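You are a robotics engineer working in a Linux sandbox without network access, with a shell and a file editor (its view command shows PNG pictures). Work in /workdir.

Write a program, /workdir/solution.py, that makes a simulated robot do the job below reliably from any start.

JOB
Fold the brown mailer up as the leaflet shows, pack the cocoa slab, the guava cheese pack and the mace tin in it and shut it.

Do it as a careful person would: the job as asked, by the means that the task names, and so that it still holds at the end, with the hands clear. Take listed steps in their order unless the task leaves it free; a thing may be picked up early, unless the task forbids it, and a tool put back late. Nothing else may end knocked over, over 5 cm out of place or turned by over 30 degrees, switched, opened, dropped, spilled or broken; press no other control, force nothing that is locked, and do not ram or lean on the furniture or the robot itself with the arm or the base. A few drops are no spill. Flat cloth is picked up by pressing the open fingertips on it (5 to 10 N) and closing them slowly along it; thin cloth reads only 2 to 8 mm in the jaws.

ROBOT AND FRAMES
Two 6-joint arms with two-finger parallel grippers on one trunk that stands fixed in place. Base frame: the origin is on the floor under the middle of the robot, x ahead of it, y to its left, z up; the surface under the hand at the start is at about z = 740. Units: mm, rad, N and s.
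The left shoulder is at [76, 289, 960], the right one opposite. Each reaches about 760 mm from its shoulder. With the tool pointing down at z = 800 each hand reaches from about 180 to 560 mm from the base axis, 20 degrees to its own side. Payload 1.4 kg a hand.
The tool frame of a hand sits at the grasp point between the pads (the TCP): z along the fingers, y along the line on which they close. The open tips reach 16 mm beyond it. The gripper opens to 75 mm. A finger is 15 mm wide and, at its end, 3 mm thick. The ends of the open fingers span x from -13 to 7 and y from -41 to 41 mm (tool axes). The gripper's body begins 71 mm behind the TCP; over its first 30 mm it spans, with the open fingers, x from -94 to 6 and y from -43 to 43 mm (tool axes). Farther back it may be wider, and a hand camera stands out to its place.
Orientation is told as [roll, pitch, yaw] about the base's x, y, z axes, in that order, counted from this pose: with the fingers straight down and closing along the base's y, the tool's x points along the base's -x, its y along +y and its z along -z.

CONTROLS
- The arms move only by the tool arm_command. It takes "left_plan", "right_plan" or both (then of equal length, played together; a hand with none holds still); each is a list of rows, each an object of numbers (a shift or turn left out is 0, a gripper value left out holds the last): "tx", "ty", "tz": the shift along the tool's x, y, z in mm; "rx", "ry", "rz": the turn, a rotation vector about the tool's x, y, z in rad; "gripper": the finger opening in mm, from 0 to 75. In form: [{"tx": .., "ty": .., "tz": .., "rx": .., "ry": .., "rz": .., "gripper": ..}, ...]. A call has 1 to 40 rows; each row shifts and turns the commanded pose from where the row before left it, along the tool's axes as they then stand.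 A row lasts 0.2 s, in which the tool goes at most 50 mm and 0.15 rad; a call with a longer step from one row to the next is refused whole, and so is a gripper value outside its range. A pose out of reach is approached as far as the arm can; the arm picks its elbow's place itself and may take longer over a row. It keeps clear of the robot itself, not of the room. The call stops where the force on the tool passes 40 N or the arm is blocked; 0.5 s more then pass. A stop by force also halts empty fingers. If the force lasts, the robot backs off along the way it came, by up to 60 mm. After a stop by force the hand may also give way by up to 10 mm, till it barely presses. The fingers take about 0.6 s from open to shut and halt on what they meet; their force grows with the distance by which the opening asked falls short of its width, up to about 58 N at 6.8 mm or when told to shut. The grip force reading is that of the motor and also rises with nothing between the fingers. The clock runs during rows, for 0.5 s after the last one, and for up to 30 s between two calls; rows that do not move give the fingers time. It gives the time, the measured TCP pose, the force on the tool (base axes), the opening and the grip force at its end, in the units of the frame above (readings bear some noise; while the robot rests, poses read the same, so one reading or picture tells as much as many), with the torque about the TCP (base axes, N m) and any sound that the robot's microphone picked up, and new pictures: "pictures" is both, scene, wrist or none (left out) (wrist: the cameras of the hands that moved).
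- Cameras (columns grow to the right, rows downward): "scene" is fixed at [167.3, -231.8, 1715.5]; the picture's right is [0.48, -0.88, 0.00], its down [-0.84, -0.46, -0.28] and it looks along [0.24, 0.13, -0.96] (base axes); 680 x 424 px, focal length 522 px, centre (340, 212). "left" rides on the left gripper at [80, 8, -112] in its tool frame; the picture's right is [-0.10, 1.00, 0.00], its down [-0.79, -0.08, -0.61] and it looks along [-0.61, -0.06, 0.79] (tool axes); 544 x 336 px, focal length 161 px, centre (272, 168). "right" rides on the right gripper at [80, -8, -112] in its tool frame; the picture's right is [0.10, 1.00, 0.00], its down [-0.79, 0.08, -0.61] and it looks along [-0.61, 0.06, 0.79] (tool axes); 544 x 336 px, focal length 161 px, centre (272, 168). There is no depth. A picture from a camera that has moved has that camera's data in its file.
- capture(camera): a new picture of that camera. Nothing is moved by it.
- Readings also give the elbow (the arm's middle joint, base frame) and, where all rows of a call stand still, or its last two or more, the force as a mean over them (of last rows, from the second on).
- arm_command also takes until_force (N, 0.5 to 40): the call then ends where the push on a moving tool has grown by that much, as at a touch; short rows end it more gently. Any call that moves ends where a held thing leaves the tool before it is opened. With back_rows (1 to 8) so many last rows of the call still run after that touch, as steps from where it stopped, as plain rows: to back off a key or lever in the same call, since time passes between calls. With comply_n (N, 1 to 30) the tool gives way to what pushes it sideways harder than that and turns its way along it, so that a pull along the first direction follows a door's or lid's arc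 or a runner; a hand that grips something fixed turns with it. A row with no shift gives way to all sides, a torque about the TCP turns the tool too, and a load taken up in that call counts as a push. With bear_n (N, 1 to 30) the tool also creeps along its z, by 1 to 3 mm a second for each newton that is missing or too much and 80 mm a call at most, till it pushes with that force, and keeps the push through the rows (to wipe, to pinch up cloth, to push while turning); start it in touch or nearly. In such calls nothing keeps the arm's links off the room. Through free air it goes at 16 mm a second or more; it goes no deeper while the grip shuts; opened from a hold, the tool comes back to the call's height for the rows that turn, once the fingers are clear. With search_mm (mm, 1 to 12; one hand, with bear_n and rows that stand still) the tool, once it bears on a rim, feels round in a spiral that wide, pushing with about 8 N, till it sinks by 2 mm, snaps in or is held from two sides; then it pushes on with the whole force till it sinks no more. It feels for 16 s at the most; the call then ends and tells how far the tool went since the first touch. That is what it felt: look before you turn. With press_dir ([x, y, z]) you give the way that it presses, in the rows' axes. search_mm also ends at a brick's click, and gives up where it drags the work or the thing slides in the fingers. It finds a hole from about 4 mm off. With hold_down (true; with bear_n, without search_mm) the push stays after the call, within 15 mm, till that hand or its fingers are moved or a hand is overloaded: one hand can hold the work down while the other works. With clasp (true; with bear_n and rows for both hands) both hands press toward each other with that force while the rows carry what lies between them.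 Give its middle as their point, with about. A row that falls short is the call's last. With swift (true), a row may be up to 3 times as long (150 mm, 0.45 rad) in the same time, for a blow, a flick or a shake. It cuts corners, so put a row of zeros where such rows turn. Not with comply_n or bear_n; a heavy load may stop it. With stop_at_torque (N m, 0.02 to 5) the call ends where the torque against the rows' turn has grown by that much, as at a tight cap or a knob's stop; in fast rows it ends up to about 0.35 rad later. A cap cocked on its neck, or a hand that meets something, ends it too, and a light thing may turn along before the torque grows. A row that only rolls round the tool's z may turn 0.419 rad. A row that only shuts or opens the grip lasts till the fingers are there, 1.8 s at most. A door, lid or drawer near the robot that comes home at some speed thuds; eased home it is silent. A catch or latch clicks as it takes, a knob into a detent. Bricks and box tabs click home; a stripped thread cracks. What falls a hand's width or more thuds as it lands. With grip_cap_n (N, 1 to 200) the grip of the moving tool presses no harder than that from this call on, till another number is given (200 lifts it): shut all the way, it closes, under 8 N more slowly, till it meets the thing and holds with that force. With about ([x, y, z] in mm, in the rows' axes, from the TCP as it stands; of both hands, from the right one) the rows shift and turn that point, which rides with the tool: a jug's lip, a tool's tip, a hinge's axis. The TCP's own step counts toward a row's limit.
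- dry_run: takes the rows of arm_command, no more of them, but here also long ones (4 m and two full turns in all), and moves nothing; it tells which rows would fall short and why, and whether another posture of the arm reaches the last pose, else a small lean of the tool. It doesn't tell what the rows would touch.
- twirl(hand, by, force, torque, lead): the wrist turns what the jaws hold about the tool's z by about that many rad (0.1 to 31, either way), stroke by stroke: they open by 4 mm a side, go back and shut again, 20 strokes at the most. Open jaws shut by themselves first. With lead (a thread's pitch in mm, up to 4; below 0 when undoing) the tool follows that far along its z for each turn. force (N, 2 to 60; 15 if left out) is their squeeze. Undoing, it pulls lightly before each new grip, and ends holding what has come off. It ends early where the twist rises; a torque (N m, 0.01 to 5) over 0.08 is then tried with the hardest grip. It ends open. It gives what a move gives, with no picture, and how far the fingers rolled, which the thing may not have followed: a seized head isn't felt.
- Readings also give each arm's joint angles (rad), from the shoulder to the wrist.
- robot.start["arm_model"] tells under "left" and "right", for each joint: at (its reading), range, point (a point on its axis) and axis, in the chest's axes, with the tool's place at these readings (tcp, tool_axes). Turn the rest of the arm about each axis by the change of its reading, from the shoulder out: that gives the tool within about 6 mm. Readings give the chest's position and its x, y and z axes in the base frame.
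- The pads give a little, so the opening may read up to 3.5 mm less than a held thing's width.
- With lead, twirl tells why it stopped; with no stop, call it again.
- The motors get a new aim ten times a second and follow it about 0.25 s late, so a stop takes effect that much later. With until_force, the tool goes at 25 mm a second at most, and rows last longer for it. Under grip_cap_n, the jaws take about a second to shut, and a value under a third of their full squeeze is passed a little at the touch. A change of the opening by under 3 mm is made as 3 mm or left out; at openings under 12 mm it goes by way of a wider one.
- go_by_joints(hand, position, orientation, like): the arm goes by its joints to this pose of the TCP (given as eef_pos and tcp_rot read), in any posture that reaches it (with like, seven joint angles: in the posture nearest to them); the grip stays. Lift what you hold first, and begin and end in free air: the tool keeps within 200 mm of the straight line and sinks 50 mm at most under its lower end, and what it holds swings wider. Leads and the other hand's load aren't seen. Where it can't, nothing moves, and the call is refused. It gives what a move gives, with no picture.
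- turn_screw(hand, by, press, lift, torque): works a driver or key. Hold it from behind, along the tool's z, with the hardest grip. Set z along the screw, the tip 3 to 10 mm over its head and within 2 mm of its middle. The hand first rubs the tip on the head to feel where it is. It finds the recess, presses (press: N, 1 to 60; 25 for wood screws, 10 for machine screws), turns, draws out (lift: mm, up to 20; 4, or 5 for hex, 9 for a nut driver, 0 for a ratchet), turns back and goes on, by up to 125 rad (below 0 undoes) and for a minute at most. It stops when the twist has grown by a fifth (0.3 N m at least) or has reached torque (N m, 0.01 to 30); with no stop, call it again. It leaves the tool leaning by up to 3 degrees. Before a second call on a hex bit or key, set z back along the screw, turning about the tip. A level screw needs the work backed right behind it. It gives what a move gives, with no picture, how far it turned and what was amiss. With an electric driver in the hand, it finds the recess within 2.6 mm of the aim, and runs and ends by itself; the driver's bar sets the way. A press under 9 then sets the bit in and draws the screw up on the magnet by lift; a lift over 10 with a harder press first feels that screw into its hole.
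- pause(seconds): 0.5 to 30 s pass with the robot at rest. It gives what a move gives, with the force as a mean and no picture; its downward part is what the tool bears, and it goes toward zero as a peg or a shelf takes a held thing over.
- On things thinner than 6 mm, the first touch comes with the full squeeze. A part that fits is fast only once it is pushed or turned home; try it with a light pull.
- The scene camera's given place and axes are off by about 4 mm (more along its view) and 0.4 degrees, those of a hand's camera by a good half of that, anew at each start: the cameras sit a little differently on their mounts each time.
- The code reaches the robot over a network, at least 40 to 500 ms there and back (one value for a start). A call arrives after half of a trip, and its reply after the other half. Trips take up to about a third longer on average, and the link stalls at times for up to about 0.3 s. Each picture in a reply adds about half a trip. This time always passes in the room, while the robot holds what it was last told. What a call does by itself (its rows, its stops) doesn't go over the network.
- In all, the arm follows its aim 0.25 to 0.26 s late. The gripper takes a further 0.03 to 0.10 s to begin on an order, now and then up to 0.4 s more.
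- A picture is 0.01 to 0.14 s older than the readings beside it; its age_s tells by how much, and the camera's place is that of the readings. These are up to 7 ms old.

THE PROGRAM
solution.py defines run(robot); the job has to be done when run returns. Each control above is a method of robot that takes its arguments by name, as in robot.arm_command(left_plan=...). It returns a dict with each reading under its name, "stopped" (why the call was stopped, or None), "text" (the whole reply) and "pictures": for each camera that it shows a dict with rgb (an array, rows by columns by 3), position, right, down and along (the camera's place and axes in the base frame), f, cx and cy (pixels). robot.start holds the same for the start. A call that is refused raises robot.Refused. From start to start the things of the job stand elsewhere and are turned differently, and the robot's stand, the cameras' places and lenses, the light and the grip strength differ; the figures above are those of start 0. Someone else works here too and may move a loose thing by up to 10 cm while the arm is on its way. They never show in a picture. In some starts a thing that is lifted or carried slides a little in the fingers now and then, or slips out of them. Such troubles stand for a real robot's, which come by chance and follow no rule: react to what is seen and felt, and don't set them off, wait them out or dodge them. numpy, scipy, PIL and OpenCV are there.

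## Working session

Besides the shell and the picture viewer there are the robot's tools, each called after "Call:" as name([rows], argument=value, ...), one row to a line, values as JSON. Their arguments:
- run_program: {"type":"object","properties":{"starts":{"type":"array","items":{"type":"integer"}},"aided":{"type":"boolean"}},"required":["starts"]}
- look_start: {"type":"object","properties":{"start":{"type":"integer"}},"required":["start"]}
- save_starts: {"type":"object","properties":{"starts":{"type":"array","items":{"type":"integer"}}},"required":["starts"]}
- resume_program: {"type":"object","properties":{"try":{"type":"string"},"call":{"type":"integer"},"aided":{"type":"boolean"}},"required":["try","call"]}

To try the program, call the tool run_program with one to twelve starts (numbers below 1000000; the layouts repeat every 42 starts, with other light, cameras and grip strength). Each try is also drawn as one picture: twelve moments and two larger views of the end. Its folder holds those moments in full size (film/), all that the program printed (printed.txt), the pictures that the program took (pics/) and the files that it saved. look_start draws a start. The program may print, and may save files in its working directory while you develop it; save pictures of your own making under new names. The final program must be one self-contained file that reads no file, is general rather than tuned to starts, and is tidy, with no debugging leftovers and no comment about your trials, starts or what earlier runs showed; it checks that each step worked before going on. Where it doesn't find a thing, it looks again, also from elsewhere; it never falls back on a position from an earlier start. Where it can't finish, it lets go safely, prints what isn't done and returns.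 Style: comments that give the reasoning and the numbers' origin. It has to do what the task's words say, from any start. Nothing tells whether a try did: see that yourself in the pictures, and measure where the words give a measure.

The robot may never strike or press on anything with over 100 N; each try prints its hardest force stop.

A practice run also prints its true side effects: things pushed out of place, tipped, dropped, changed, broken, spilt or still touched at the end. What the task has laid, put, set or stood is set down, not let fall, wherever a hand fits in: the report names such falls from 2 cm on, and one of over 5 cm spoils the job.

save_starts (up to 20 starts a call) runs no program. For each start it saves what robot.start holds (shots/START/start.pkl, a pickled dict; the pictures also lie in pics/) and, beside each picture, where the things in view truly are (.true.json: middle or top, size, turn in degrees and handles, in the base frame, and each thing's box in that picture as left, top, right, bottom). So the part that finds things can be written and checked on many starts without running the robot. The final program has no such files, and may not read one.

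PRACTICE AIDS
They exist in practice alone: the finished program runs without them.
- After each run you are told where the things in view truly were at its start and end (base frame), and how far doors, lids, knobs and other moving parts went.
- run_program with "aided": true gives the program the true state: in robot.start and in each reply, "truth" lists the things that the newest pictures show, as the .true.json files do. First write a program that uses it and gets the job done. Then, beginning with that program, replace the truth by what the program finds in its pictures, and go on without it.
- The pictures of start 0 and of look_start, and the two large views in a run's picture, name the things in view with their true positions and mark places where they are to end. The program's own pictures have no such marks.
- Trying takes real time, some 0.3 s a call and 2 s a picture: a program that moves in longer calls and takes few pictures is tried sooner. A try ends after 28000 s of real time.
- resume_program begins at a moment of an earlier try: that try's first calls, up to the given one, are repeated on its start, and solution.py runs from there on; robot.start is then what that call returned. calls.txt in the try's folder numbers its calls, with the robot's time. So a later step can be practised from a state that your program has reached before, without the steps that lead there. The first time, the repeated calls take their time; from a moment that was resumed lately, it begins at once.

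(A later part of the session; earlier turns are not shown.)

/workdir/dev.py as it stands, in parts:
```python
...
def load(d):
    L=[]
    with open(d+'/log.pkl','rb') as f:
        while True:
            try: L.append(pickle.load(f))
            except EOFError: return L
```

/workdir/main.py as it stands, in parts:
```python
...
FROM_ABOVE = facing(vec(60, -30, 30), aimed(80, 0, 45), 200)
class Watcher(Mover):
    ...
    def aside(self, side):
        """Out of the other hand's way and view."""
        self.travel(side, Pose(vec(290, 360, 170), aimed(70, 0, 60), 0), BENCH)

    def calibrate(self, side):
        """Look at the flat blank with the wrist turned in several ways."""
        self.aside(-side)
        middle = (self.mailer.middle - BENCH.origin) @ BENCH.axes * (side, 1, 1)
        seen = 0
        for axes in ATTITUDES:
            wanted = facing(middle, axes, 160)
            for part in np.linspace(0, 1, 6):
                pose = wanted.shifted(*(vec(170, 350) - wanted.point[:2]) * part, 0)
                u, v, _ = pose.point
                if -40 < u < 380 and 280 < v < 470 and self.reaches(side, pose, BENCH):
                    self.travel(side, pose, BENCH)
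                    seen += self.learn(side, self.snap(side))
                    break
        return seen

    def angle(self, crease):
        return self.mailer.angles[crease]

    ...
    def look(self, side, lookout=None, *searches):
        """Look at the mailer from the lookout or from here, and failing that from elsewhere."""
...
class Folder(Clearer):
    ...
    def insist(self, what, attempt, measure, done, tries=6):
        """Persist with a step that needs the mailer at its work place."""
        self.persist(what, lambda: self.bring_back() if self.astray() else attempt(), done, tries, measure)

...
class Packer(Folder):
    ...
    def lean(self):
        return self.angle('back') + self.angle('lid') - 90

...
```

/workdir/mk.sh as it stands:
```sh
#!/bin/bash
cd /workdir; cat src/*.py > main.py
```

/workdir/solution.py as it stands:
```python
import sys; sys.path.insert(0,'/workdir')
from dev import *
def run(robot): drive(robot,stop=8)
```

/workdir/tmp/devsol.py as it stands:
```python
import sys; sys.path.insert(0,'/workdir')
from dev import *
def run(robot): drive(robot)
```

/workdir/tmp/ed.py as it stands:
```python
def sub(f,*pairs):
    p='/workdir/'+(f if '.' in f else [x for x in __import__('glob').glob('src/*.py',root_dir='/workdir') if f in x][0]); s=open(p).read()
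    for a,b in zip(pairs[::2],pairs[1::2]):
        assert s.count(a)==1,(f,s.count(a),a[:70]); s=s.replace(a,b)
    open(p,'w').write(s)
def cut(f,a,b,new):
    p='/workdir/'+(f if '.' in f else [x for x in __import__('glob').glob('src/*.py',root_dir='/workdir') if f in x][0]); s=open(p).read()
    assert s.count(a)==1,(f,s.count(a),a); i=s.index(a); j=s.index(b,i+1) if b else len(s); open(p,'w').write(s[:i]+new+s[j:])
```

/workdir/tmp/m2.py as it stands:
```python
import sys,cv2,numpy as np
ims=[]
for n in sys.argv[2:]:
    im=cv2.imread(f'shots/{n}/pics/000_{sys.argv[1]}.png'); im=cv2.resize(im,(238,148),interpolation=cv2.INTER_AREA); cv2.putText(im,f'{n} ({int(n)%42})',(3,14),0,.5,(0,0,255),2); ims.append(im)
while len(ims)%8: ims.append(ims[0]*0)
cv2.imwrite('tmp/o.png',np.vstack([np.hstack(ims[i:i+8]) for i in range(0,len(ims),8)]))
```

```bash
cd /workdir && cat src/90_close.py
```

```text
# ---------------------------------------------------------------- packing and shutting

LID_CREASE = BACK_CREASE + UP * WALL
WING_ATTITUDES = [(-30, 34, -5, 80), (0, 30, 0, 80), (40, 27, 5, 80), (70, 25, 15, 80), (100, 25, 30, 80),
                  (130, 25, 42, 65), (175, 25, 48, 45)]


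def behind_wing(angle, force=0):
    """Closed fingers on the outside of a wing of the upright lid, which gives forward a little."""
    along, onward = vec(cos(angle), -sin(angle), 0), vec(-sin(angle), -cos(angle), 0)
    crease = vec(WING_U, FLOOR_V + np.interp(angle, [0, 30, 70, 120], [0, -7, -6, 0]), 108)
    return Pose(crease + along * np.interp(angle, [30, 70], [44, 41]) - 5 * onward, scheduled(WING_ATTITUDES, angle),
                0, force=onward * force)


def lid_and_flap(lid, flap):
    """The flap's crease, and along the lid and along the flap, with the lid this far from upright."""
    along_lid, along_flap = risen(EY, 90 + lid)[0], risen(EY, 90 + lid + flap)[0]
    return LID_CREASE + LID * along_lid, along_lid, along_flap


def flap_pinch(lid, flap, gap=0):
    crease, _, along = lid_and_flap(lid, flap)
    return Pose(crease + 28 * along + 25 * EX, attitude(-EX * cos(58) - along * sin(58), EX - along), gap)


def cup(lid, flap, gap=44, down=3):
    """Open jaws over the corner of lid and flap; the front finger curls the flap under."""
    crease, _, along = lid_and_flap(lid, flap)
    point = crease + along * np.interp(lid, [0, 9, 56], [47, 43, 40]) + np.cross(along, EX) * CARD / 2 + 15 * EX
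    axes = turn(EY, np.interp(lid, [0, 56], [32, 15])) @ straddle(np.interp(lid, [0, 9, 20, 38, 56], [15, 2, 7, 8, 22]))
    return Pose(point, axes, gap, fingertip(gap, 1), -UP * down)


def on_lid(lid, back, tilt, gap, down):
    """The rear fingertip on the lid, this far back from its front edge."""
    crease, along, _ = lid_and_flap(lid, 0)
    return Pose(crease - along * back + np.cross(along, EX) * CARD / 2 + 15 * EX, turn(EY, 15) @ straddle(tilt),
                gap, fingertip(gap, -1), -UP * down)


class Packer(Folder):
    """Packs the goods and shuts the lid."""

    def __init__(self, robot):
        super().__init__(robot)
        self.packed = []

    def put_in(self, name):
        """One try at laying a good on the stack in the middle of the box."""
        place = self.sight(name)
        side, grip = self.hand_for(place), self.grip_for(place, [PACKING_GRIP])
        if not grip:
            return self.set_aside(name)
        self.travel(-side, FROM_AFAR)
        if not self.pick(name, *grip):
            return
        level = PACKING_GRIP.shifted(0, 0, CARD + THICK * len(self.packed) + 3).but(gap=None)
        pose = level.turned(EX, 10, UP * RIM)  # leaning, so that the wrist clears the flap
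        # Low as far as the box, then up beside it and in over the rim, in front of the wing.
        self.move(side, [level.but(point=vec(220, -12, 26))], 120)
        self.look(-side)
        self.arms[side].frame = self.mailer
        if not self.has(side, name):
            return self.let_go(side)
        try:
            self.move(side, [pose.but(point=vec(u, v, z)) for u, v, z in
                             [(175, -12, 28), (160, -12, 88), (27, -6, 88), (-3, 0, 82)]], 120)
            laid = self.put(side, name, pose, None, 90 - pose.point[2])
        except Mishap:
            laid = False
            self.let_go(side)
        self.move(side, [pose.but(point=vec(240, -20, 130))], 150)
        if laid or not self.lies_beside(side, name):
            self.packed.append(name)
            del self.goods[name]

    def lies_beside(self, side, name):
        """A good that slips out near the rim lands either in the box or close beside it."""
        for lookout in FROM_AFAR, FROM_ABOVE.shifted(120, 0, 0):
            self.travel(side, lookout.but(gap=70))
            misfit, place = find_good(self.view(side, self.snap(side)), name)
            if misfit < 8 and apart(place.origin, self.mailer.origin + self.mailer.axes[:, 0] * 220 * side) < 135:
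                self.goods[name] = place
                return True
        return False

    def pack(self, name):
        self.insist(f'the {name} could not be packed', partial(self.put_in, name), lambda: None,
                    lambda: name in self.packed, 7)

    def lean(self):
        return self.angle('back') + self.angle('lid') - 90

    def push_wing(self, side):
        name = sided('wing', side)
        self.stand_by(side)
        self.hold(-side, HIGH_PINCH, 8)
        start = min(self.angle(name), 70) - 35
        self.approach(side, behind_wing(start).shifted(70, 0, 5))
        self.move(side, [behind_wing(start)], 120)
        self.sweep(side, behind_wing, (start, 0), (start + 50, 1.2), (100, 2), (150, 2.5), (178, 4))
        self.wait(1)
        self.sweep(side, behind_wing, (178, 2), (70, 0))
        self.move(side, [behind_wing(70).shifted(70, -10, 20)], 120)
        self.expect({name: 95})

    def measure_wing(self, side):
        self.release(-side)
        self.stand_by(-side)
        self.look(side, facing(vec(40, 30, 110), aimed(60, 60, 40), 150),
                  anywhere('lid', -15, 30), anywhere(sided('wing', side), -10, 130))

    def fold_wing(self, side):
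        self.insist('a wing would not stay in', partial(self.push_wing, side), partial(self.measure_wing, side),
                    lambda: self.angle(sided('wing', side)) > 84)

    def measure_lid(self, side):
        self.look(side, facing(vec(40, 0, 110), aimed(30, 0, 90), 170),
                  anywhere('lid', -15, 100), anywhere('flap', -10, 130))

    def bend_flap(self, side):
        """A flap that is still straight would tip the lid instead of folding, so it is bent in the jaws."""
        self.stand_by(-side)
        self.approach(side, flap_pinch(self.lean(), self.angle('flap'), 40).backed(50))
        self.move(side, [flap_pinch(self.lean(), self.angle('flap'), 40)], 80)
        self.shut_on(side, [flap_pinch(self.lean(), self.angle('flap'))] * 7, CARD, 15)
        self.move(side, [flap_pinch(0, flap) for flap in np.linspace(self.angle('flap'), 78, 9)[1:]], 80)
        self.wait(12)
        opened = flap_pinch(0, 45, 30)
        self.move(side, [flap_pinch(0, flap) for flap in (65, 55, 45)] + [opened] * 3 + [opened.backed(60)], 80)

    def tuck(self, side):
        """Curl the flap to 116 degrees and bring the lid down with it until the flap's edge is
        behind the front wall; then the rear finger takes over and presses the lid home."""
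        self.travel(-side, FROM_AFAR)
        lid, flap = max(self.lean(), 0), self.angle('flap')
        self.approach(side, cup(lid, flap - 8, 70, 0).shifted(90, -10, 25))
        self.move(side, [cup(lid, flap - 8, 70, 0).shifted(0, -8, 12)], 120)
        # The jaws stay wide until the rear finger has passed down behind the lid.
        stages = [(0, 38, 70, 0), (3, 50, 70, 1), (6, 62, 70, 2), (8, 75, 70, 2.5), (9, 90, 70, 3), (9, 100, 70, 3),
                  (9, 101, 58, 3), (10, 103, 48, 3), (13, 110, 45, 3), (17, 116, 44, 3)]
        poses = [cup(max(lid, l), f, gap, down) for l, f, gap, down in stages if f > flap - 5]
        poses += [cup(l, 116) for l in (22, 28, 34, 40, 45, 50) if l > lid]
        poses += [on_lid(*stage) for stage in [(53, 44, 20, 45, 3), (58, 46, 18, 45, 3), (63, 47, 16, 45, 3),
                                               (67, 48, 14, 45, 3), (71, 48, 12, 52, 3), (74, 46, 10, 62, 3),
                                               (78, 45, 8, 75, 4), (83, 44, 5, 75, 5), (88, 43, 2, 75, 7), (90, 43, 2, 75, 12)]]
        self.follow(side, poses)
        self.wait(10)
        here = self.where(side)
        self.move(side, [here, here.shifted(30, 0, 90)], 80)
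        self.wait(3)

    def shut(self):
        measure = partial(self.measure_lid, 1)
        self.insist('the flap would not bend', partial(self.bend_flap, 1), measure, lambda: self.angle('flap') > 25)
        self.insist('the lid would not stay shut', partial(self.tuck, 1), measure, lambda: self.lean() > 84)

    def hands_clear(self):
        for side in HAND:
            if self.arms[side].holding:
                self.let_go(side)
        for side in HAND:
            self.aside(side)

    def steps(self):
        return [('finding the things', self.take_stock),
                ('clearing the table', self.clear_table),
                ('laying the blank out', self.lay_out),
                ('the front wall', self.raise_front),
                ('the back wall', self.raise_back),
                ('setting the box square', lambda: self.square_up(-self.lead_side)),
                ('the first side', lambda: self.fold_side(self.lead_side)),
                ('the second side', lambda: self.fold_side(-self.lead_side)),
                *[(f'packing the {name}', partial(self.pack, name)) for name in GOODS],
                *[(f'the {HAND[side]} wing', partial(self.fold_wing, side)) for side in HAND],
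                ('shutting the lid', self.shut)]
```

Call:
save_starts(starts=[1020,1021,1022,1023,1024,1025,1026,1027,1028,1029,1030,1031,1032,1033,1034,1035,1036,1037,1038,1039])

```text
shots/1020: start.pkl, pics/000_scene.true.json, pics/000_right.true.json, pics/000_left.true.json
shots/1021: start.pkl, pics/000_scene.true.json, pics/000_right.true.json, pics/000_left.true.json
shots/1022: start.pkl, pics/000_scene.true.json, pics/000_right.true.json, pics/000_left.true.json
shots/1023: start.pkl, pics/000_scene.true.json, pics/000_right.true.json, pics/000_left.true.json
shots/1024: start.pkl, pics/000_scene.true.json, pics/000_right.true.json, pics/000_left.true.json
shots/1025: start.pkl, pics/000_scene.true.json, pics/000_right.true.json, pics/000_left.true.json
shots/1026: start.pkl, pics/000_scene.true.json, pics/000_right.true.json, pics/000_left.true.json
shots/1027: start.pkl, pics/000_scene.true.json, pics/000_right.true.json, pics/000_left.true.json
shots/1028: start.pkl, pics/000_scene.true.json, pics/000_right.true.json, pics/000_left.true.json
shots/1029: start.pkl, pics/000_scene.true.json, pics/000_right.true.json, pics/000_left.true.json
shots/1030: start.pkl, pics/000_scene.true.json, pics/000_right.true.json, pics/000_left.true.json
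shots/1031: start.pkl, pics/000_scene.true.json, pics/000_right.true.json, pics/000_left.true.json
shots/1032: start.pkl, pics/000_scene.true.json, pics/000_right.true.json, pics/000_left.true.json
shots/1033: start.pkl, pics/000_scene.true.json, pics/000_right.true.json, pics/000_left.true.json
shots/1034: start.pkl, pics/000_scene.true.json, pics/000_right.true.json, pics/000_left.true.json
shots/1035: start.pkl, pics/000_scene.true.json, pics/000_right.true.json, pics/000_left.true.json
shots/1036: start.pkl, pics/000_scene.true.json, pics/000_right.true.json, pics/000_left.true.json
shots/1037: start.pkl, pics/000_scene.true.json, pics/000_right.true.json, pics/000_left.true.json
shots/1038: start.pkl, pics/000_scene.true.json, pics/000_right.true.json, pics/000_left.true.json
shots/1039: start.pkl, pics/000_scene.true.json, pics/000_right.true.json, pics/000_left.true.json
```

Call:
save_starts(starts=[1040,1041,1042,1043,1044,1045,1046,1047,1048,1049,1050,1051,1052,1053,1054,1055,1056,1057,1058,1059])

```text
shots/1040: start.pkl, pics/000_scene.true.json, pics/000_right.true.json, pics/000_left.true.json
shots/1041: start.pkl, pics/000_scene.true.json, pics/000_right.true.json, pics/000_left.true.json
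shots/1042: start.pkl, pics/000_scene.true.json, pics/000_right.true.json, pics/000_left.true.json
shots/1043: start.pkl, pics/000_scene.true.json, pics/000_right.true.json, pics/000_left.true.json
shots/1044: start.pkl, pics/000_scene.true.json, pics/000_right.true.json, pics/000_left.true.json
shots/1045: start.pkl, pics/000_scene.true.json, pics/000_right.true.json, pics/000_left.true.json
shots/1046: start.pkl, pics/000_scene.true.json, pics/000_right.true.json, pics/000_left.true.json
shots/1047: start.pkl, pics/000_scene.true.json, pics/000_right.true.json, pics/000_left.true.json
shots/1048: start.pkl, pics/000_scene.true.json, pics/000_right.true.json, pics/000_left.true.json
shots/1049: start.pkl, pics/000_scene.true.json, pics/000_right.true.json, pics/000_left.true.json
shots/1050: start.pkl, pics/000_scene.true.json, pics/000_right.true.json, pics/000_left.true.json
shots/1051: start.pkl, pics/000_scene.true.json, pics/000_right.true.json, pics/000_left.true.json
shots/1052: start.pkl, pics/000_scene.true.json, pics/000_right.true.json, pics/000_left.true.json
shots/1053: start.pkl, pics/000_scene.true.json, pics/000_right.true.json, pics/000_left.true.json
shots/1054: start.pkl, pics/000_scene.true.json, pics/000_right.true.json, pics/000_left.true.json
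shots/1055: start.pkl, pics/000_scene.true.json, pics/000_right.true.json, pics/000_left.true.json
shots/1056: start.pkl, pics/000_scene.true.json, pics/000_right.true.json, pics/000_left.true.json
shots/1057: start.pkl, pics/000_scene.true.json, pics/000_right.true.json, pics/000_left.true.json
shots/1058: start.pkl, pics/000_scene.true.json, pics/000_right.true.json, pics/000_left.true.json
shots/1059: start.pkl, pics/000_scene.true.json, pics/000_right.true.json, pics/000_left.true.json
```

```bash
cd /workdir && for d in runs/08[1235]* runs/090*; do grep "measure_lid" $d/dev.txt | tail -1 | grep -o "lid:[^ ]* flap:[^ ]*"; done | sed 's/lid://;s/flap://' | tr '\n' ';'; python3 tmp/m2.py scene $(seq 1020 1059)
```

```text
88/92 100/88;4/1 41/40;96/92 83/88;4/1 41/40;88/92 87/88;88/92 86/88;88/92 101/88;88/92 87/88;88/92 87/88;88/92 87/88;88/92 122/88;88/92 88/88;88/92 87/88;89/92 86/88;96/92 89/88;88/92 98/88;89/92 88/88;88/92 87/88;88/92 86/88;89/92 88/88;88/92 86/88;88/92 98/88;88/92 87/88;88/92 87/88;89/92 95/88;89/92 87/88;88/92 87/88;88/92 87/88;88/92 87/88;88/92 101/88;88/92 88/88;96/92 95/88;88/92 87/88;89/92 98/88;88/92 87/88;88/92 119/88;89/92 88/88;88/92 99/88;89/92 86/88;88/92 87/88;
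```

View /workdir/tmp/o.png

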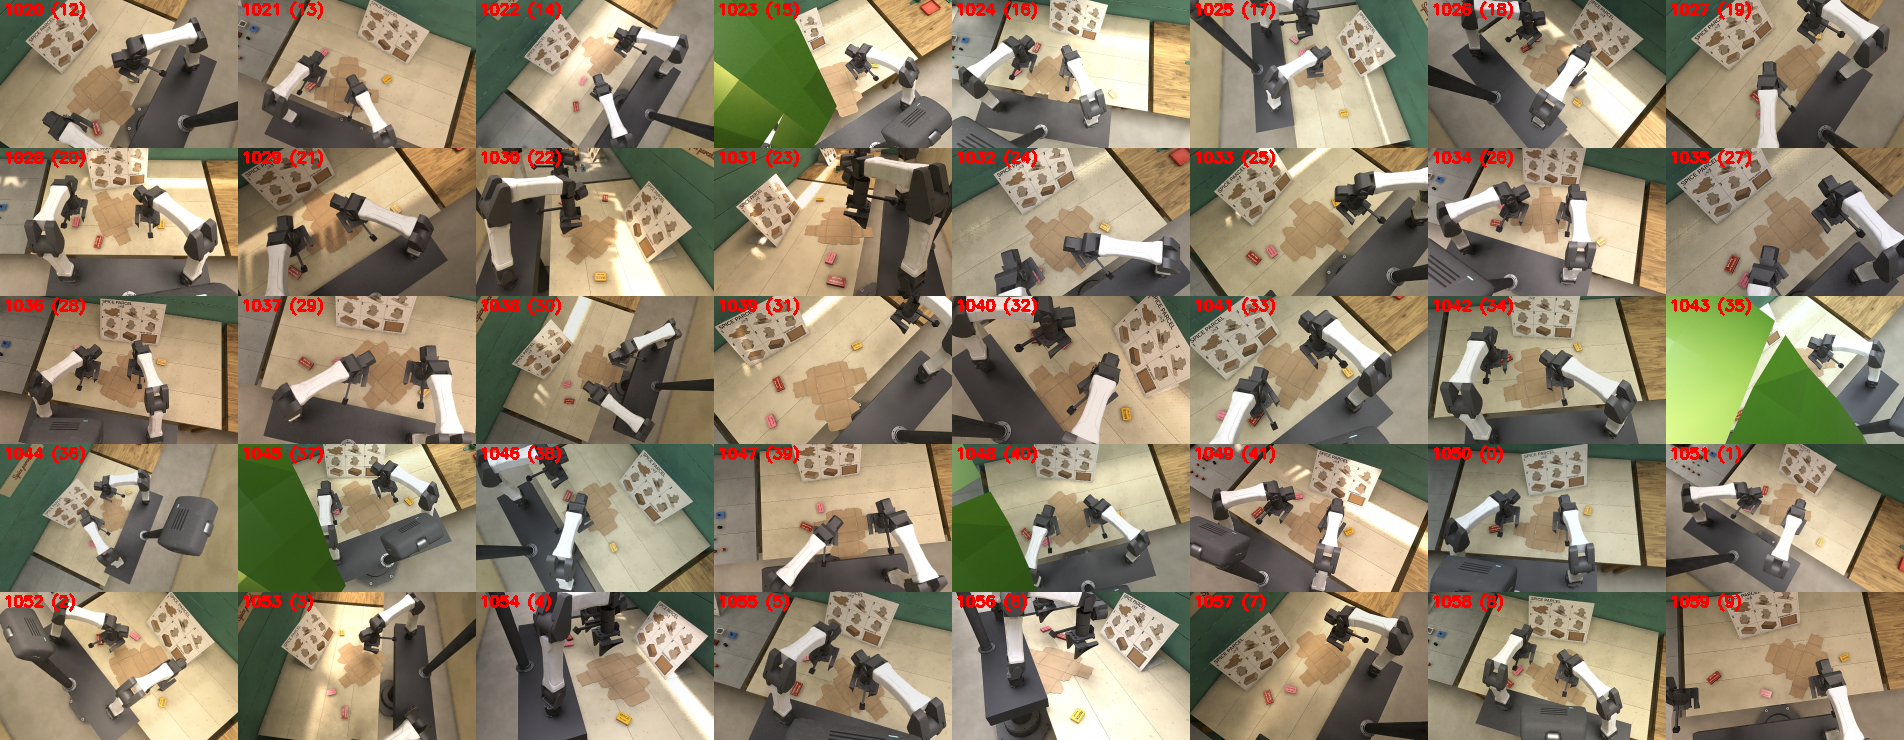

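```bash
cd /workdir && cat > tmp/e1.py <<'E'
from ed import *
sub('70',"""        self.aside(-side)
        self.look(side, FROM_ABOVE)
        return False
""","""        if not self.calibrate(side):
            self.look(side, FROM_ABOVE)
        return False
""")
sub('90',"""        self.insist('the lid would not stay shut', partial(self.tuck, 1), measure, lambda: self.lean() > 84)
""","""        # A flap that had missed the box would stand off the front wall.
        self.insist('the lid would not stay shut', partial(self.tuck, 1), measure,
                    lambda: self.lean() > 84 and self.angle('flap') > 76)
""")
E
(cd tmp; python3 e1.py); ./mk.sh; cp tmp/devsol.py solution.py; cp main.py tmp/main_093.py; python3 - <<'E'
import pickle,numpy as np
R=[]
for n in range(1000,1060):
    p=pickle.load(open(f'/workdir/shots/{n}/start.pkl','rb'))['pictures']
    R.append((n,*[round(float((p[k]['rgb'][:150,100:440,1]>232).mean()),2) for k in('left','right')],*[int(np.percentile(p[k]['rgb'][:150,100:440,1],80)) for k in('left','right')]))
print(sorted(R,key=lambda r:-r[1]-r[2])[:12]); print(sorted(R,key=lambda r:min(r[3:]))[:5])
E
```

```text
[(1046, 0.0, 0.77, 187, 255), (1043, 0.28, 0.34, 239, 242), (1052, 0.1, 0.4, 217, 245), (1023, 0.01, 0.23, 173, 236), (1048, 0.0, 0.21, 190, 234), (1050, 0.02, 0.19, 216, 231), (1056, 0.0, 0.19, 186, 232), (1008, 0.0, 0.14, 170, 216), (1022, 0.0, 0.14, 183, 224), (1041, 0.0, 0.14, 193, 230), (1003, 0.0, 0.12, 180, 225), (1015, 0.0, 0.11, 174, 227)]
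[(1029, 0.0, 0.0, 147, 177), (1053, 0.0, 0.04, 152, 194), (1026, 0.0, 0.06, 154, 189), (1038, 0.0, 0.0, 163, 156), (1059, 0.0, 0.0, 156, 203)]
```

Call:
run_program(starts=[204,202,203,1008,1013,1022,1024,1029,1043,1046,1052,1056], aided=true)

```text
start 204: the program ran to its end; ended at 251 s after 142 calls; force stops 0; side effects: none; picture: runs/095_start204/film.png
truly, at the start (base frame, mm): brown mailer middle [269.0, -56.0, 741.0], turned -138.0 degrees; cocoa slab middle [241.0, 285.0, 748.0], turned -178.0 degrees; brown mailer inside top [271.0, -59.0, 743.0], turned -138.0 degrees; guava cheese pack middle [378.0, 276.0, 748.0], turned 177.0 degrees; mace tin middle [264.0, -390.0, 748.0], turned 46.0 degrees; brown mailer left inner wall middle [408.0, 68.0, 741.0], turned to -0.0 degrees (shut 90.0, open 0.0); brown mailer left wall top middle [382.0, 45.0, 741.0], turned to -0.0 degrees (shut 90.0, open 0.0); brown mailer left front ear middle [290.0, 74.0, 741.0], turned to -0.0 degrees (shut 90.0, open 0.0); brown mailer left outer wall middle [355.0, 21.0, 741.0], turned to -0.0 degrees (shut 90.0, open 0.0); brown mailer back wall middle [324.0, -119.0, 741.0], turned to -0.0 degrees (shut 90.0, open 0.0); brown mailer right back ear middle [247.0, -186.0, 741.0], turned to 0.0 degrees (shut 90.0, open 0.0); brown mailer lid middle [379.0, -180.0, 741.0], turned to -0.0 degrees (shut 90.0, open 0.0); brown mailer right lid wing middle [307.0, -244.0, 741.0], turned to 0.0 degrees (shut 90.0, open 0.0); brown mailer right outer wall middle [182.0, -133.0, 741.0], turned to -0.0 degrees (shut 90.0, open 0.0); brown mailer right wall top middle [155.0, -157.0, 741.0], turned to -0.0 degrees (shut 90.0, open 0.0); brown mailer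 left back ear middle [400.0, -49.0, 741.0], turned to 0.0 degrees (shut 90.0, open 0.0)
truly, at the end (base frame, mm): brown mailer middle [269.0, -56.0, 741.0], turned -138.0 degrees; cocoa slab middle [182.0, 313.0, 748.0], turned -179.0 degrees; brown mailer inside top [271.0, -59.0, 743.0], turned -138.0 degrees; guava cheese pack middle [378.0, 276.0, 748.0], turned 177.0 degrees; mace tin middle [360.0, -360.0, 748.0], turned -13.0 degrees; brown mailer right lid wing middle [307.0, -244.0, 741.0], turned to 0.0 degrees (shut 90.0, open 0.0); brown mailer right back ear middle [247.0, -186.0, 741.0], turned to 0.0 degrees (shut 90.0, open 0.0); brown mailer back wall middle [324.0, -119.0, 741.0], turned to -0.0 degrees (shut 90.0, open 0.0); brown mailer lid middle [379.0, -180.0, 741.0], turned to -0.0 degrees (shut 90.0, open 0.0); brown mailer left front ear middle [290.0, 74.0, 741.0], turned to -0.0 degrees (shut 90.0, open 0.0); brown mailer right outer wall middle [182.0, -133.0, 741.0], turned to -0.0 degrees (shut 90.0, open 0.0); brown mailer right wall top middle [155.0, -157.0, 741.0], turned to -0.0 degrees (shut 90.0, open 0.0); brown mailer tuck flap middle [431.0, -239.0, 741.0], turned to -0.0 degrees (shut 90.0, open 0.0); brown mailer right inner wall middle [129.0, -180.0, 741.0], turned to -0.0 degrees (shut 90.0, open 0.0); brown mailer left inner wall middle [408.0, 68.0, 741.0], turned to -0.0 degrees (shut 90.0, open 0.0); brown mailer left wall top middle [382.0, 45.0, 741.0], turned to -0.0 degrees (shut 90.0, open 0.0)
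truly, parts that move: brown mailer left inner wall turns from 90 (shut) to 0 (open) degrees: -0 at the start, -0 to -0 on the way, -0 at the end; brown mailer left wall top turns from 90 (shut) to 0 (open) degrees: -0 at the start, -0 to -0 on the way, -0 at the end; brown mailer left front ear turns from 90 (shut) to 0 (open) degrees: -0 at the start, -0 to -0 on the way, -0 at the end; brown mailer left outer wall turns from 90 (shut) to 0 (open) degrees: -0 at the start, -0 to -0 on the way, -0 at the end; brown mailer back wall turns from 90 (shut) to 0 (open) degrees: -0 at the start, -0 to -0 on the way, -0 at the end; brown mailer right back ear turns from 90 (shut) to 0 (open) degrees: 0 at the start, 0 to 0 on the way, 0 at the end; brown mailer lid turns from 90 (shut) to 0 (open) degrees: -0 at the start, -0 to -0 on the way, -0 at the end; brown mailer right lid wing turns from 90 (shut) to 0 (open) degrees: 0 at the start, 0 to 0 on the way, 0 at the end
   73 sight/travel/settle CLIP left  row 1: would meet the robot's body; short by 3.0 mm and 0.052 rad)
   97 set_aside/sight/travel STOP row 16 (left hand): the arm was blocked (arm near the robot's body); th
0@0[] 1@50[1, 3] FAIL Failed the cocoa slab is not to be seen n=142 249s real 205s

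start 202: the program ran to its end; ended at 937 s after 439 calls; force stops 0; side effects: none; picture: runs/095_start202/film.png
truly, at the start (base frame, mm): brown mailer middle [341.0, 49.0, 741.0], turned -81.0 degrees; cocoa slab middle [543.0, 255.0, 748.0], turned -61.0 degrees; brown mailer inside top [345.0, 50.0, 743.0], turned -81.0 degrees; guava cheese pack middle [552.0, 411.0, 748.0], turned -31.0 degrees; mace tin middle [595.0, -233.0, 748.0], turned -163.0 degrees; brown mailer right front ear middle [276.0, -65.0, 741.0], turned to -0.0 degrees (shut 90.0, open 0.0); brown mailer right outer wall middle [359.0, -65.0, 741.0], turned to -0.0 degrees (shut 90.0, open 0.0); brown mailer right wall top middle [365.0, -101.0, 741.0], turned to -0.0 degrees (shut 90.0, open 0.0); brown mailer front wall middle [259.0, 36.0, 741.0], turned to 0.0 degrees (shut 90.0, open 0.0); brown mailer right inner wall middle [370.0, -135.0, 741.0], turned to -0.0 degrees (shut 90.0, open 0.0); brown mailer right back ear middle [439.0, -39.0, 741.0], turned to 0.0 degrees (shut 90.0, open 0.0); brown mailer back wall middle [425.0, 62.0, 741.0], turned to -0.0 degrees (shut 90.0, open 0.0); brown mailer left front ear middle [244.0, 138.0, 741.0], turned to -0.0 degrees (shut 90.0, open 0.0); brown mailer left outer wall middle [324.0, 164.0, 741.0], turned to -0.0 degrees (shut 90.0, open 0.0); brown mailer right lid wing middle [520.0, -20.0, 741.0], turned to 0.0 degrees (shut 90.0, open 0.0); brown mailer left back ear middle [407.0, 163.0, 741.0], turned to 0.0 degrees (shut 90.0, open 0.0)
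truly, at the end (base frame, mm): brown mailer middle [405.0, 4.0, 741.0], turned -91.0 degrees; brown mailer left wall top middle [406.0, 84.0, 807.0], turned to 87.7 degrees (shut 90.0, open 0.0); brown mailer right wall top middle [404.0, -76.0, 807.0], turned to 89.3 degrees (shut 90.0, open 0.0); brown mailer left outer wall middle [406.0, 87.0, 774.0], turned to 89.6 degrees (shut 90.0, open 0.0); brown mailer left inner wall middle [406.0, 80.0, 775.0], turned to 91.7 degrees (shut 90.0, open 0.0); brown mailer right outer wall middle [404.0, -80.0, 774.0], turned to 89.6 degrees (shut 90.0, open 0.0); brown mailer right inner wall middle [404.0, -72.0, 775.0], turned to 90.1 degrees (shut 90.0, open 0.0); brown mailer lid middle [405.0, 4.0, 804.0], turned to 91.5 degrees (shut 90.0, open 0.0); brown mailer front wall middle [353.0, 5.0, 774.0], turned to 89.2 degrees (shut 90.0, open 0.0)
truly, parts that move: brown mailer right front ear turns from 90 (shut) to 0 (open) degrees: -0 at the start, -59.3 to 142.1 on the way, 89.4 at the end; brown mailer right outer wall turns from 90 (shut) to 0 (open) degrees: -0 at the start, -0 to 90.4 on the way, 89.6 at the end; brown mailer right wall top turns from 90 (shut) to 0 (open) degrees: -0 at the start, -0 to 98.8 on the way, 89.3 at the end; brown mailer front wall turns from 90 (shut) to 0 (open) degrees: 0 at the start, 0 to 155.2 on the way, 89.2 at the end; brown mailer right inner wall turns from 90 (shut) to 0 (open) degrees: -0 at the start, -0 to 110 on the way, 90.1 at the end; brown mailer right back ear turns from 90 (shut) to 0 (open) degrees: 0 at the start, -32.7 to 172 on the way, 89.5 at the end; brown mailer back wall turns from 90 (shut) to 0 (open) degrees: -0 at the start, -0 to 149.4 on the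 way, 91.2 at the end; brown mailer left front ear turns from 90 (shut) to 0 (open) degrees: -0 at the start, -59.3 to 139.6 on the way, 89.4 at the end
0@0[] 1@50[0,1,1] 2@70[2] 3@120[3] 4@159[2] 5@194[1] 6@203[1,1,1] 7@263[1,1,1] 8@311[1] 9@326[1] 10@340[1] 11@354[1] 12@371[1] 13@389[1,1] DONE n=439 936s real 1403s

start 203: the program ran to its end; ended at 1045 s after 472 calls; force stops 0; side effects: none; picture: runs/095_start203/film.png
truly, at the start (base frame, mm): brown mailer middle [491.0, -168.0, 741.0], turned 44.0 degrees; cocoa slab middle [563.0, 426.0, 748.0], turned -103.0 degrees; brown mailer inside top [489.0, -166.0, 743.0], turned 44.0 degrees; guava cheese pack middle [587.0, 198.0, 748.0], turned -150.0 degrees; mace tin middle [495.0, -403.0, 748.0], turned -118.0 degrees; brown mailer left lid wing middle [307.0, -117.0, 741.0], turned to 0.0 degrees (shut 90.0, open 0.0); brown mailer left back ear middle [360.0, -181.0, 741.0], turned to 0.0 degrees (shut 90.0, open 0.0); brown mailer lid middle [375.0, -49.0, 741.0], turned to -0.0 degrees (shut 90.0, open 0.0); brown mailer left wall top middle [383.0, -275.0, 741.0], turned to -0.0 degrees (shut 90.0, open 0.0); brown mailer left outer wall middle [409.0, -250.0, 741.0], turned to -0.0 degrees (shut 90.0, open 0.0); brown mailer back wall middle [432.0, -108.0, 741.0], turned to -0.0 degrees (shut 90.0, open 0.0); brown mailer left inner wall middle [358.0, -299.0, 741.0], turned to -0.0 degrees (shut 90.0, open 0.0); brown mailer tuck flap middle [320.0, 7.0, 741.0], turned to -0.0 degrees (shut 90.0, open 0.0); brown mailer left front ear middle [476.0, -299.0, 741.0], turned to -0.0 degrees (shut 90.0, open 0.0); brown mailer right lid wing middle [444.0, 17.0, 741.0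], turned to 0.0 degrees (shut 90.0, open 0.0); brown mailer right back ear middle [507.0, -38.0, 741.0], turned to 0.0 degrees (shut 90.0, open 0.0)
truly, at the end (base frame, mm): brown mailer left wall top middle [398.0, 80.0, 807.0], turned to 88.1 degrees (shut 90.0, open 0.0); brown mailer right wall top middle [400.0, -81.0, 807.0], turned to 88.8 degrees (shut 90.0, open 0.0); brown mailer left outer wall middle [398.0, 83.0, 774.0], turned to 89.6 degrees (shut 90.0, open 0.0); brown mailer left inner wall middle [398.0, 76.0, 775.0], turned to 91.3 degrees (shut 90.0, open 0.0); brown mailer right outer wall middle [400.0, -84.0, 774.0], turned to 89.6 degrees (shut 90.0, open 0.0); brown mailer right inner wall middle [400.0, -77.0, 775.0], turned to 90.6 degrees (shut 90.0, open 0.0); brown mailer lid middle [399.0, 0.0, 804.0], turned to 91.5 degrees (shut 90.0, open 0.0); brown mailer front wall middle [347.0, -1.0, 774.0], turned to 89.2 degrees (shut 90.0, open 0.0)
truly, parts that move: brown mailer left lid wing turns from 90 (shut) to 0 (open) degrees: 0 at the start, 0 to 172 on the way, 95.4 at the end; brown mailer left back ear turns from 90 (shut) to 0 (open) degrees: 0 at the start, -29.6 to 153.2 on the way, 89.5 at the end; brown mailer lid turns from 90 (shut) to 0 (open) degrees: -0 at the start, -9.2 to 91.5 on the way, 91.5 at the end; brown mailer left wall top turns from 90 (shut) to 0 (open) degrees: -0 at the start, -0 to 98.9 on the way, 88.1 at the end; brown mailer left outer wall turns from 90 (shut) to 0 (open) degrees: -0 at the start, -0 to 90.4 on the way, 89.6 at the end; brown mailer back wall turns from 90 (shut) to 0 (open) degrees: -0 at the start, -0.2 to 148.7 on the way, 91.2 at the end; brown mailer left inner wall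 turns from 90 (shut) to 0 (open) degrees: -0 at the start, -0 to 110.6 on the way, 91.3 at the end; brown mailer tuck flap turns from 90 (shut) to 0 (open) degrees: -0 at the start, -0.4 to 127.8 on the way, 88.1 at the end
   332 lock_side/squeeze_side/stroke_side STOP row 3 (right hand): the held thing left the tool; the commanded pose is
0@0[] 1@50[0,0,1] 2@60[6] 3@144[3] 4@184[2] 5@220[1] 6@229[1,1,1] 7@286[1,1,1] 8@341[1] 9@355[2] 10@374[1] 11@388[1] 12@405[1] 13@422[1,1] DONE n=472 1044s real 1527s

start 1008: the program ran to its end; ended at 1008 s after 441 calls; force stops 0; side effects: none; picture: runs/095_start1008/film.png
truly, at the start (base frame, mm): brown mailer middle [368.0, -138.0, 741.0], turned -95.0 degrees; cocoa slab middle [374.0, 203.0, 748.0], turned 108.0 degrees; brown mailer inside top [372.0, -138.0, 743.0], turned -95.0 degrees; guava cheese pack middle [599.0, 133.0, 748.0], turned -77.0 degrees; mace tin middle [545.0, -402.0, 748.0], turned 166.0 degrees; brown mailer right outer wall middle [357.0, -253.0, 741.0], turned to -0.0 degrees (shut 90.0, open 0.0); brown mailer right wall top middle [354.0, -289.0, 741.0], turned to -0.0 degrees (shut 90.0, open 0.0); brown mailer right back ear middle [441.0, -247.0, 741.0], turned to 0.0 degrees (shut 90.0, open 0.0); brown mailer right inner wall middle [351.0, -324.0, 741.0], turned to -0.0 degrees (shut 90.0, open 0.0); brown mailer right front ear middle [276.0, -233.0, 741.0], turned to -0.0 degrees (shut 90.0, open 0.0); brown mailer back wall middle [451.0, -145.0, 741.0], turned to -0.0 degrees (shut 90.0, open 0.0); brown mailer front wall middle [284.0, -130.0, 741.0], turned to 0.0 degrees (shut 90.0, open 0.0); brown mailer right lid wing middle [524.0, -248.0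, 741.0], turned to 0.0 degrees (shut 90.0, open 0.0); brown mailer lid middle [533.0, -153.0, 741.0], turned to -0.0 degrees (shut 90.0, open 0.0); brown mailer left back ear middle [459.0, -43.0, 741.0], turned to 0.0 degrees (shut 90.0, open 0.0); brown mailer left outer wall middle [378.0, -22.0, 741.0], turned to -0.0 degrees (shut 90.0, open 0.0)
truly, at the end (base frame, mm): brown mailer middle [379.0, 6.0, 741.0], turned -96.0 degrees; brown mailer left wall top middle [387.0, 86.0, 807.0], turned to 88.8 degrees (shut 90.0, open 0.0); brown mailer right wall top middle [371.0, -74.0, 807.0], turned to 89.7 degrees (shut 90.0, open 0.0); brown mailer left outer wall middle [388.0, 89.0, 774.0], turned to 89.6 degrees (shut 90.0, open 0.0); brown mailer left inner wall middle [387.0, 82.0, 775.0], turned to 90.6 degrees (shut 90.0, open 0.0); brown mailer right outer wall middle [371.0, -77.0, 774.0], turned to 89.6 degrees (shut 90.0, open 0.0); brown mailer right inner wall middle [372.0, -70.0, 775.0], turned to 89.7 degrees (shut 90.0, open 0.0); brown mailer lid middle [380.0, 6.0, 804.0], turned to 91.5 degrees (shut 90.0, open 0.0); brown mailer front wall middle [328.0, 11.0, 774.0], turned to 89.2 degrees (shut 90.0, open 0.0)
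truly, parts that move: brown mailer right outer wall turns from 90 (shut) to 0 (open) degrees: -0 at the start, -0 to 90.4 on the way, 89.6 at the end; brown mailer right wall top turns from 90 (shut) to 0 (open) degrees: -0 at the start, -0 to 98.9 on the way, 89.7 at the end; brown mailer right back ear turns from 90 (shut) to 0 (open) degrees: 0 at the start, -41.4 to 169.8 on the way, 89.5 at the end; brown mailer right inner wall turns from 90 (shut) to 0 (open) degrees: -0 at the start, -0 to 110.3 on the way, 89.7 at the end; brown mailer right front ear turns from 90 (shut) to 0 (open) degrees: -0 at the start, -63.5 to 142 on the way, 89.4 at the end; brown mailer back wall turns from 90 (shut) to 0 (open) degrees: -0 at the start, -0.1 to 151.6 on the way, 91.2 at the end; brown mailer front wall turns from 90 (shut) to 0 (open) degrees: 0 at the start, 0 to 156.5 on the way, 89.2 at the end; brown mailer right lid wing turns from 90 (shut) to 0 (open) degrees: 0 at the start, 0 to 172 on the way, 95.1 at the end
0@0[] 1@50[0,1,1] 2@70[3] 3@127[3] 4@167[2] 5@202[1] 6@211[1,1,1] 7@265[1,1,1] 8@315[1] 9@329[1] 10@343[1] 11@357[1] 12@374[1] 13@391[1,1] DONE n=441 1007s real 1464s

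start 1013: the program ran to its end; ended at 1144 s after 503 calls; force stops 0; side effects: none; picture: runs/095_start1013/film.png
truly, at the start (base frame, mm): brown mailer middle [371.0, -16.0, 741.0], turned 51.0 degrees; cocoa slab middle [250.0, 339.0, 748.0], turned -5.0 degrees; brown mailer inside top [368.0, -13.0, 743.0], turned 51.0 degrees; guava cheese pack middle [475.0, 362.0, 748.0], turned -154.0 degrees; mace tin middle [483.0, -195.0, 748.0], turned 32.0 degrees; brown mailer left outer wall middle [298.0, -106.0, 741.0], turned to -0.0 degrees (shut 90.0, open 0.0); brown mailer left wall top middle [275.0, -134.0, 741.0], turned to -0.0 degrees (shut 90.0, open 0.0); brown mailer left front ear middle [370.0, -147.0, 741.0], turned to -0.0 degrees (shut 90.0, open 0.0); brown mailer left back ear middle [242.0, -43.0, 741.0], turned to 0.0 degrees (shut 90.0, open 0.0); brown mailer left inner wall middle [253.0, -161.0, 741.0], turned to -0.0 degrees (shut 90.0, open 0.0); brown mailer front wall middle [436.0, -68.0, 741.0], turned to 0.0 degrees (shut 90.0, open 0.0); brown mailer back wall middle [305.0, 37.0, 741.0], turned to -0.0 degrees (shut 90.0, open 0.0); brown mailer right lid wing middle [302.0, 163.0, 741.0], turned to 0.0 degrees (shut 90.0, open 0.0); brown mailer left lid wing middle [181.0, 15.0, 741.0], turned to 0.0 degrees (shut 90.0, open 0.0); brown mailer right back ear middle [371.0, 116.0, 741.0], turned to 0.0 degrees (shut 90.0, open 0.0); brown mailer lid middle [241.0, 89.0, 741.0], turned to -0.0 degrees (shut 90.0, open 0.0)
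truly, at the end (base frame, mm): brown mailer left wall top middle [395.0, 76.0, 807.0], turned to 86.4 degrees (shut 90.0, open 0.0); brown mailer right wall top middle [397.0, -84.0, 806.0], turned to 93.0 degrees (shut 90.0, open 0.0); brown mailer left outer wall middle [395.0, 80.0, 774.0], turned to 89.6 degrees (shut 90.0, open 0.0); brown mailer right outer wall middle [397.0, -87.0, 774.0], turned to 89.6 degrees (shut 90.0, open 0.0); brown mailer left inner wall middle [395.0, 72.0, 775.0], turned to 92.9 degrees (shut 90.0, open 0.0); brown mailer right inner wall middle [397.0, -80.0, 775.0], turned to 86.4 degrees (shut 90.0, open 0.0); brown mailer lid middle [397.0, -4.0, 804.0], turned to 91.5 degrees (shut 90.0, open 0.0); brown mailer front wall middle [344.0, -5.0, 774.0], turned to 89.2 degrees (shut 90.0, open 0.0)
truly, parts that move: brown mailer left outer wall turns from 90 (shut) to 0 (open) degrees: -0 at the start, -0 to 90.4 on the way, 89.6 at the end; brown mailer left wall top turns from 90 (shut) to 0 (open) degrees: -0 at the start, -0 to 98.7 on the way, 86.4 at the end; brown mailer left front ear turns from 90 (shut) to 0 (open) degrees: -0 at the start, -68.5 to 139.1 on the way, 89.4 at the end; brown mailer left back ear turns from 90 (shut) to 0 (open) degrees: 0 at the start, -29.5 to 153.6 on the way, 89.5 at the end; brown mailer left inner wall turns from 90 (shut) to 0 (open) degrees: -0 at the start, -0 to 111.3 on the way, 92.9 at the end; brown mailer front wall turns from 90 (shut) to 0 (open) degrees: 0 at the start, 0 to 158.1 on the way, 89.2 at the end; brown mailer back wall turns from 90 (shut) to 0 (open) degrees: -0 at the start, -0 to 148.7 on the way, 91.2 at the end; brown mailer right lid wing turns from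 90 (shut) to 0 (open) degrees: 0 at the start, 0 to 172 on the way, 95.2 at the end
   366 lock_side/squeeze_side/stroke_side STOP row 4 (right hand): the held thing left the tool; the commanded pose is
0@0[] 1@50[0,1,1] 2@70[7] 3@164[4] 4@219[2] 5@254[1] 6@263[1,1,1] 7@320[1,1,1] 8@377[1] 9@391[1] 10@405[1] 11@419[1] 12@436[1] 13@453[1,1] DONE n=503 1143s real 1588s

start 1022: the program ran to its end; ended at 945 s after 439 calls; force stops 0; side effects: none; picture: runs/095_start1022/film.png
truly, at the start (base frame, mm): brown mailer middle [485.0, -216.0, 741.0], turned -98.0 degrees; cocoa slab middle [456.0, 294.0, 748.0], turned -46.0 degrees; brown mailer inside top [489.0, -216.0, 743.0], turned -98.0 degrees; guava cheese pack middle [542.0, 80.0, 748.0], turned -81.0 degrees; mace tin middle [584.0, -426.0, 748.0], turned -149.0 degrees; brown mailer right front ear middle [388.0, -305.0, 741.0], turned to -0.0 degrees (shut 90.0, open 0.0); brown mailer front wall middle [402.0, -204.0, 741.0], turned to 0.0 degrees (shut 90.0, open 0.0); brown mailer right outer wall middle [468.0, -330.0, 741.0], turned to -0.0 degrees (shut 90.0, open 0.0); brown mailer right wall top middle [463.0, -366.0, 741.0], turned to -0.0 degrees (shut 90.0, open 0.0); brown mailer right inner wall middle [458.0, -400.0, 741.0], turned to -0.0 degrees (shut 90.0, open 0.0); brown mailer left front ear middle [417.0, -102.0, 741.0], turned to -0.0 degrees (shut 90.0, open 0.0); brown mailer right back ear middle [552.0, -329.0, 741.0], turned to 0.0 degrees (shut 90.0, open 0.0); brown mailer back wall middle [568.0, -227.0, 741.0], turned to -0.0 degrees (shut 90.0, open 0.0); brown mailer left outer wall middle [501.0, -101.0, 741.0], turned to -0.0 degrees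 (shut 90.0, open 0.0); brown mailer left inner wall middle [511.0, -31.0, 741.0], turned to -0.0 degrees (shut 90.0, open 0.0); brown mailer left wall top middle [506.0, -65.0, 741.0], turned to -0.0 degrees (shut 90.0, open 0.0)
truly, at the end (base frame, mm): brown mailer left wall top middle [379.0, 90.0, 807.0], turned to 89.2 degrees (shut 90.0, open 0.0); brown mailer right wall top middle [375.0, -70.0, 807.0], turned to 88.8 degrees (shut 90.0, open 0.0); brown mailer left outer wall middle [379.0, 94.0, 774.0], turned to 89.6 degrees (shut 90.0, open 0.0); brown mailer left inner wall middle [379.0, 87.0, 775.0], turned to 90.2 degrees (shut 90.0, open 0.0); brown mailer right outer wall middle [375.0, -73.0, 774.0], turned to 89.6 degrees (shut 90.0, open 0.0); brown mailer right inner wall middle [375.0, -66.0, 775.0], turned to 90.6 degrees (shut 90.0, open 0.0); brown mailer lid middle [377.0, 10.0, 804.0], turned to 91.5 degrees (shut 90.0, open 0.0); brown mailer front wall middle [325.0, 12.0, 774.0], turned to 89.2 degrees (shut 90.0, open 0.0)
truly, parts that move: brown mailer right front ear turns from 90 (shut) to 0 (open) degrees: -0 at the start, -58.2 to 142.1 on the way, 89.4 at the end; brown mailer front wall turns from 90 (shut) to 0 (open) degrees: 0 at the start, 0 to 154.9 on the way, 89.2 at the end; brown mailer right outer wall turns from 90 (shut) to 0 (open) degrees: -0 at the start, -0 to 90.4 on the way, 89.6 at the end; brown mailer right wall top turns from 90 (shut) to 0 (open) degrees: -0 at the start, -0 to 98.7 on the way, 88.8 at the end; brown mailer right inner wall turns from 90 (shut) to 0 (open) degrees: -0 at the start, -0 to 110 on the way, 90.6 at the end; brown mailer left front ear turns from 90 (shut) to 0 (open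) degrees: -0 at the start, -58.2 to 138.5 on the way, 89.4 at the end; brown mailer right back ear turns from 90 (shut) to 0 (open) degrees: 0 at the start, -47.5 to 167.9 on the way, 89.5 at the end; brown mailer back wall turns from 90 (shut) to 0 (open) degrees: -0 at the start, -0 to 153.1 on the way, 91.2 at the end
0@0[] 1@50[0,2,1] 2@74[4] 3@140[2] 4@168[2] 5@203[1] 6@212[1,1,1] 7@264[1,1,1] 8@312[1] 9@326[1] 10@340[1] 11@355[1] 12@372[1] 13@389[1,1] DONE n=439 944s real 1379s

start 1024: the program ran to its end; ended at 1284 s after 546 calls; force stops 0; side effects: none; picture: runs/095_start1024/film.png
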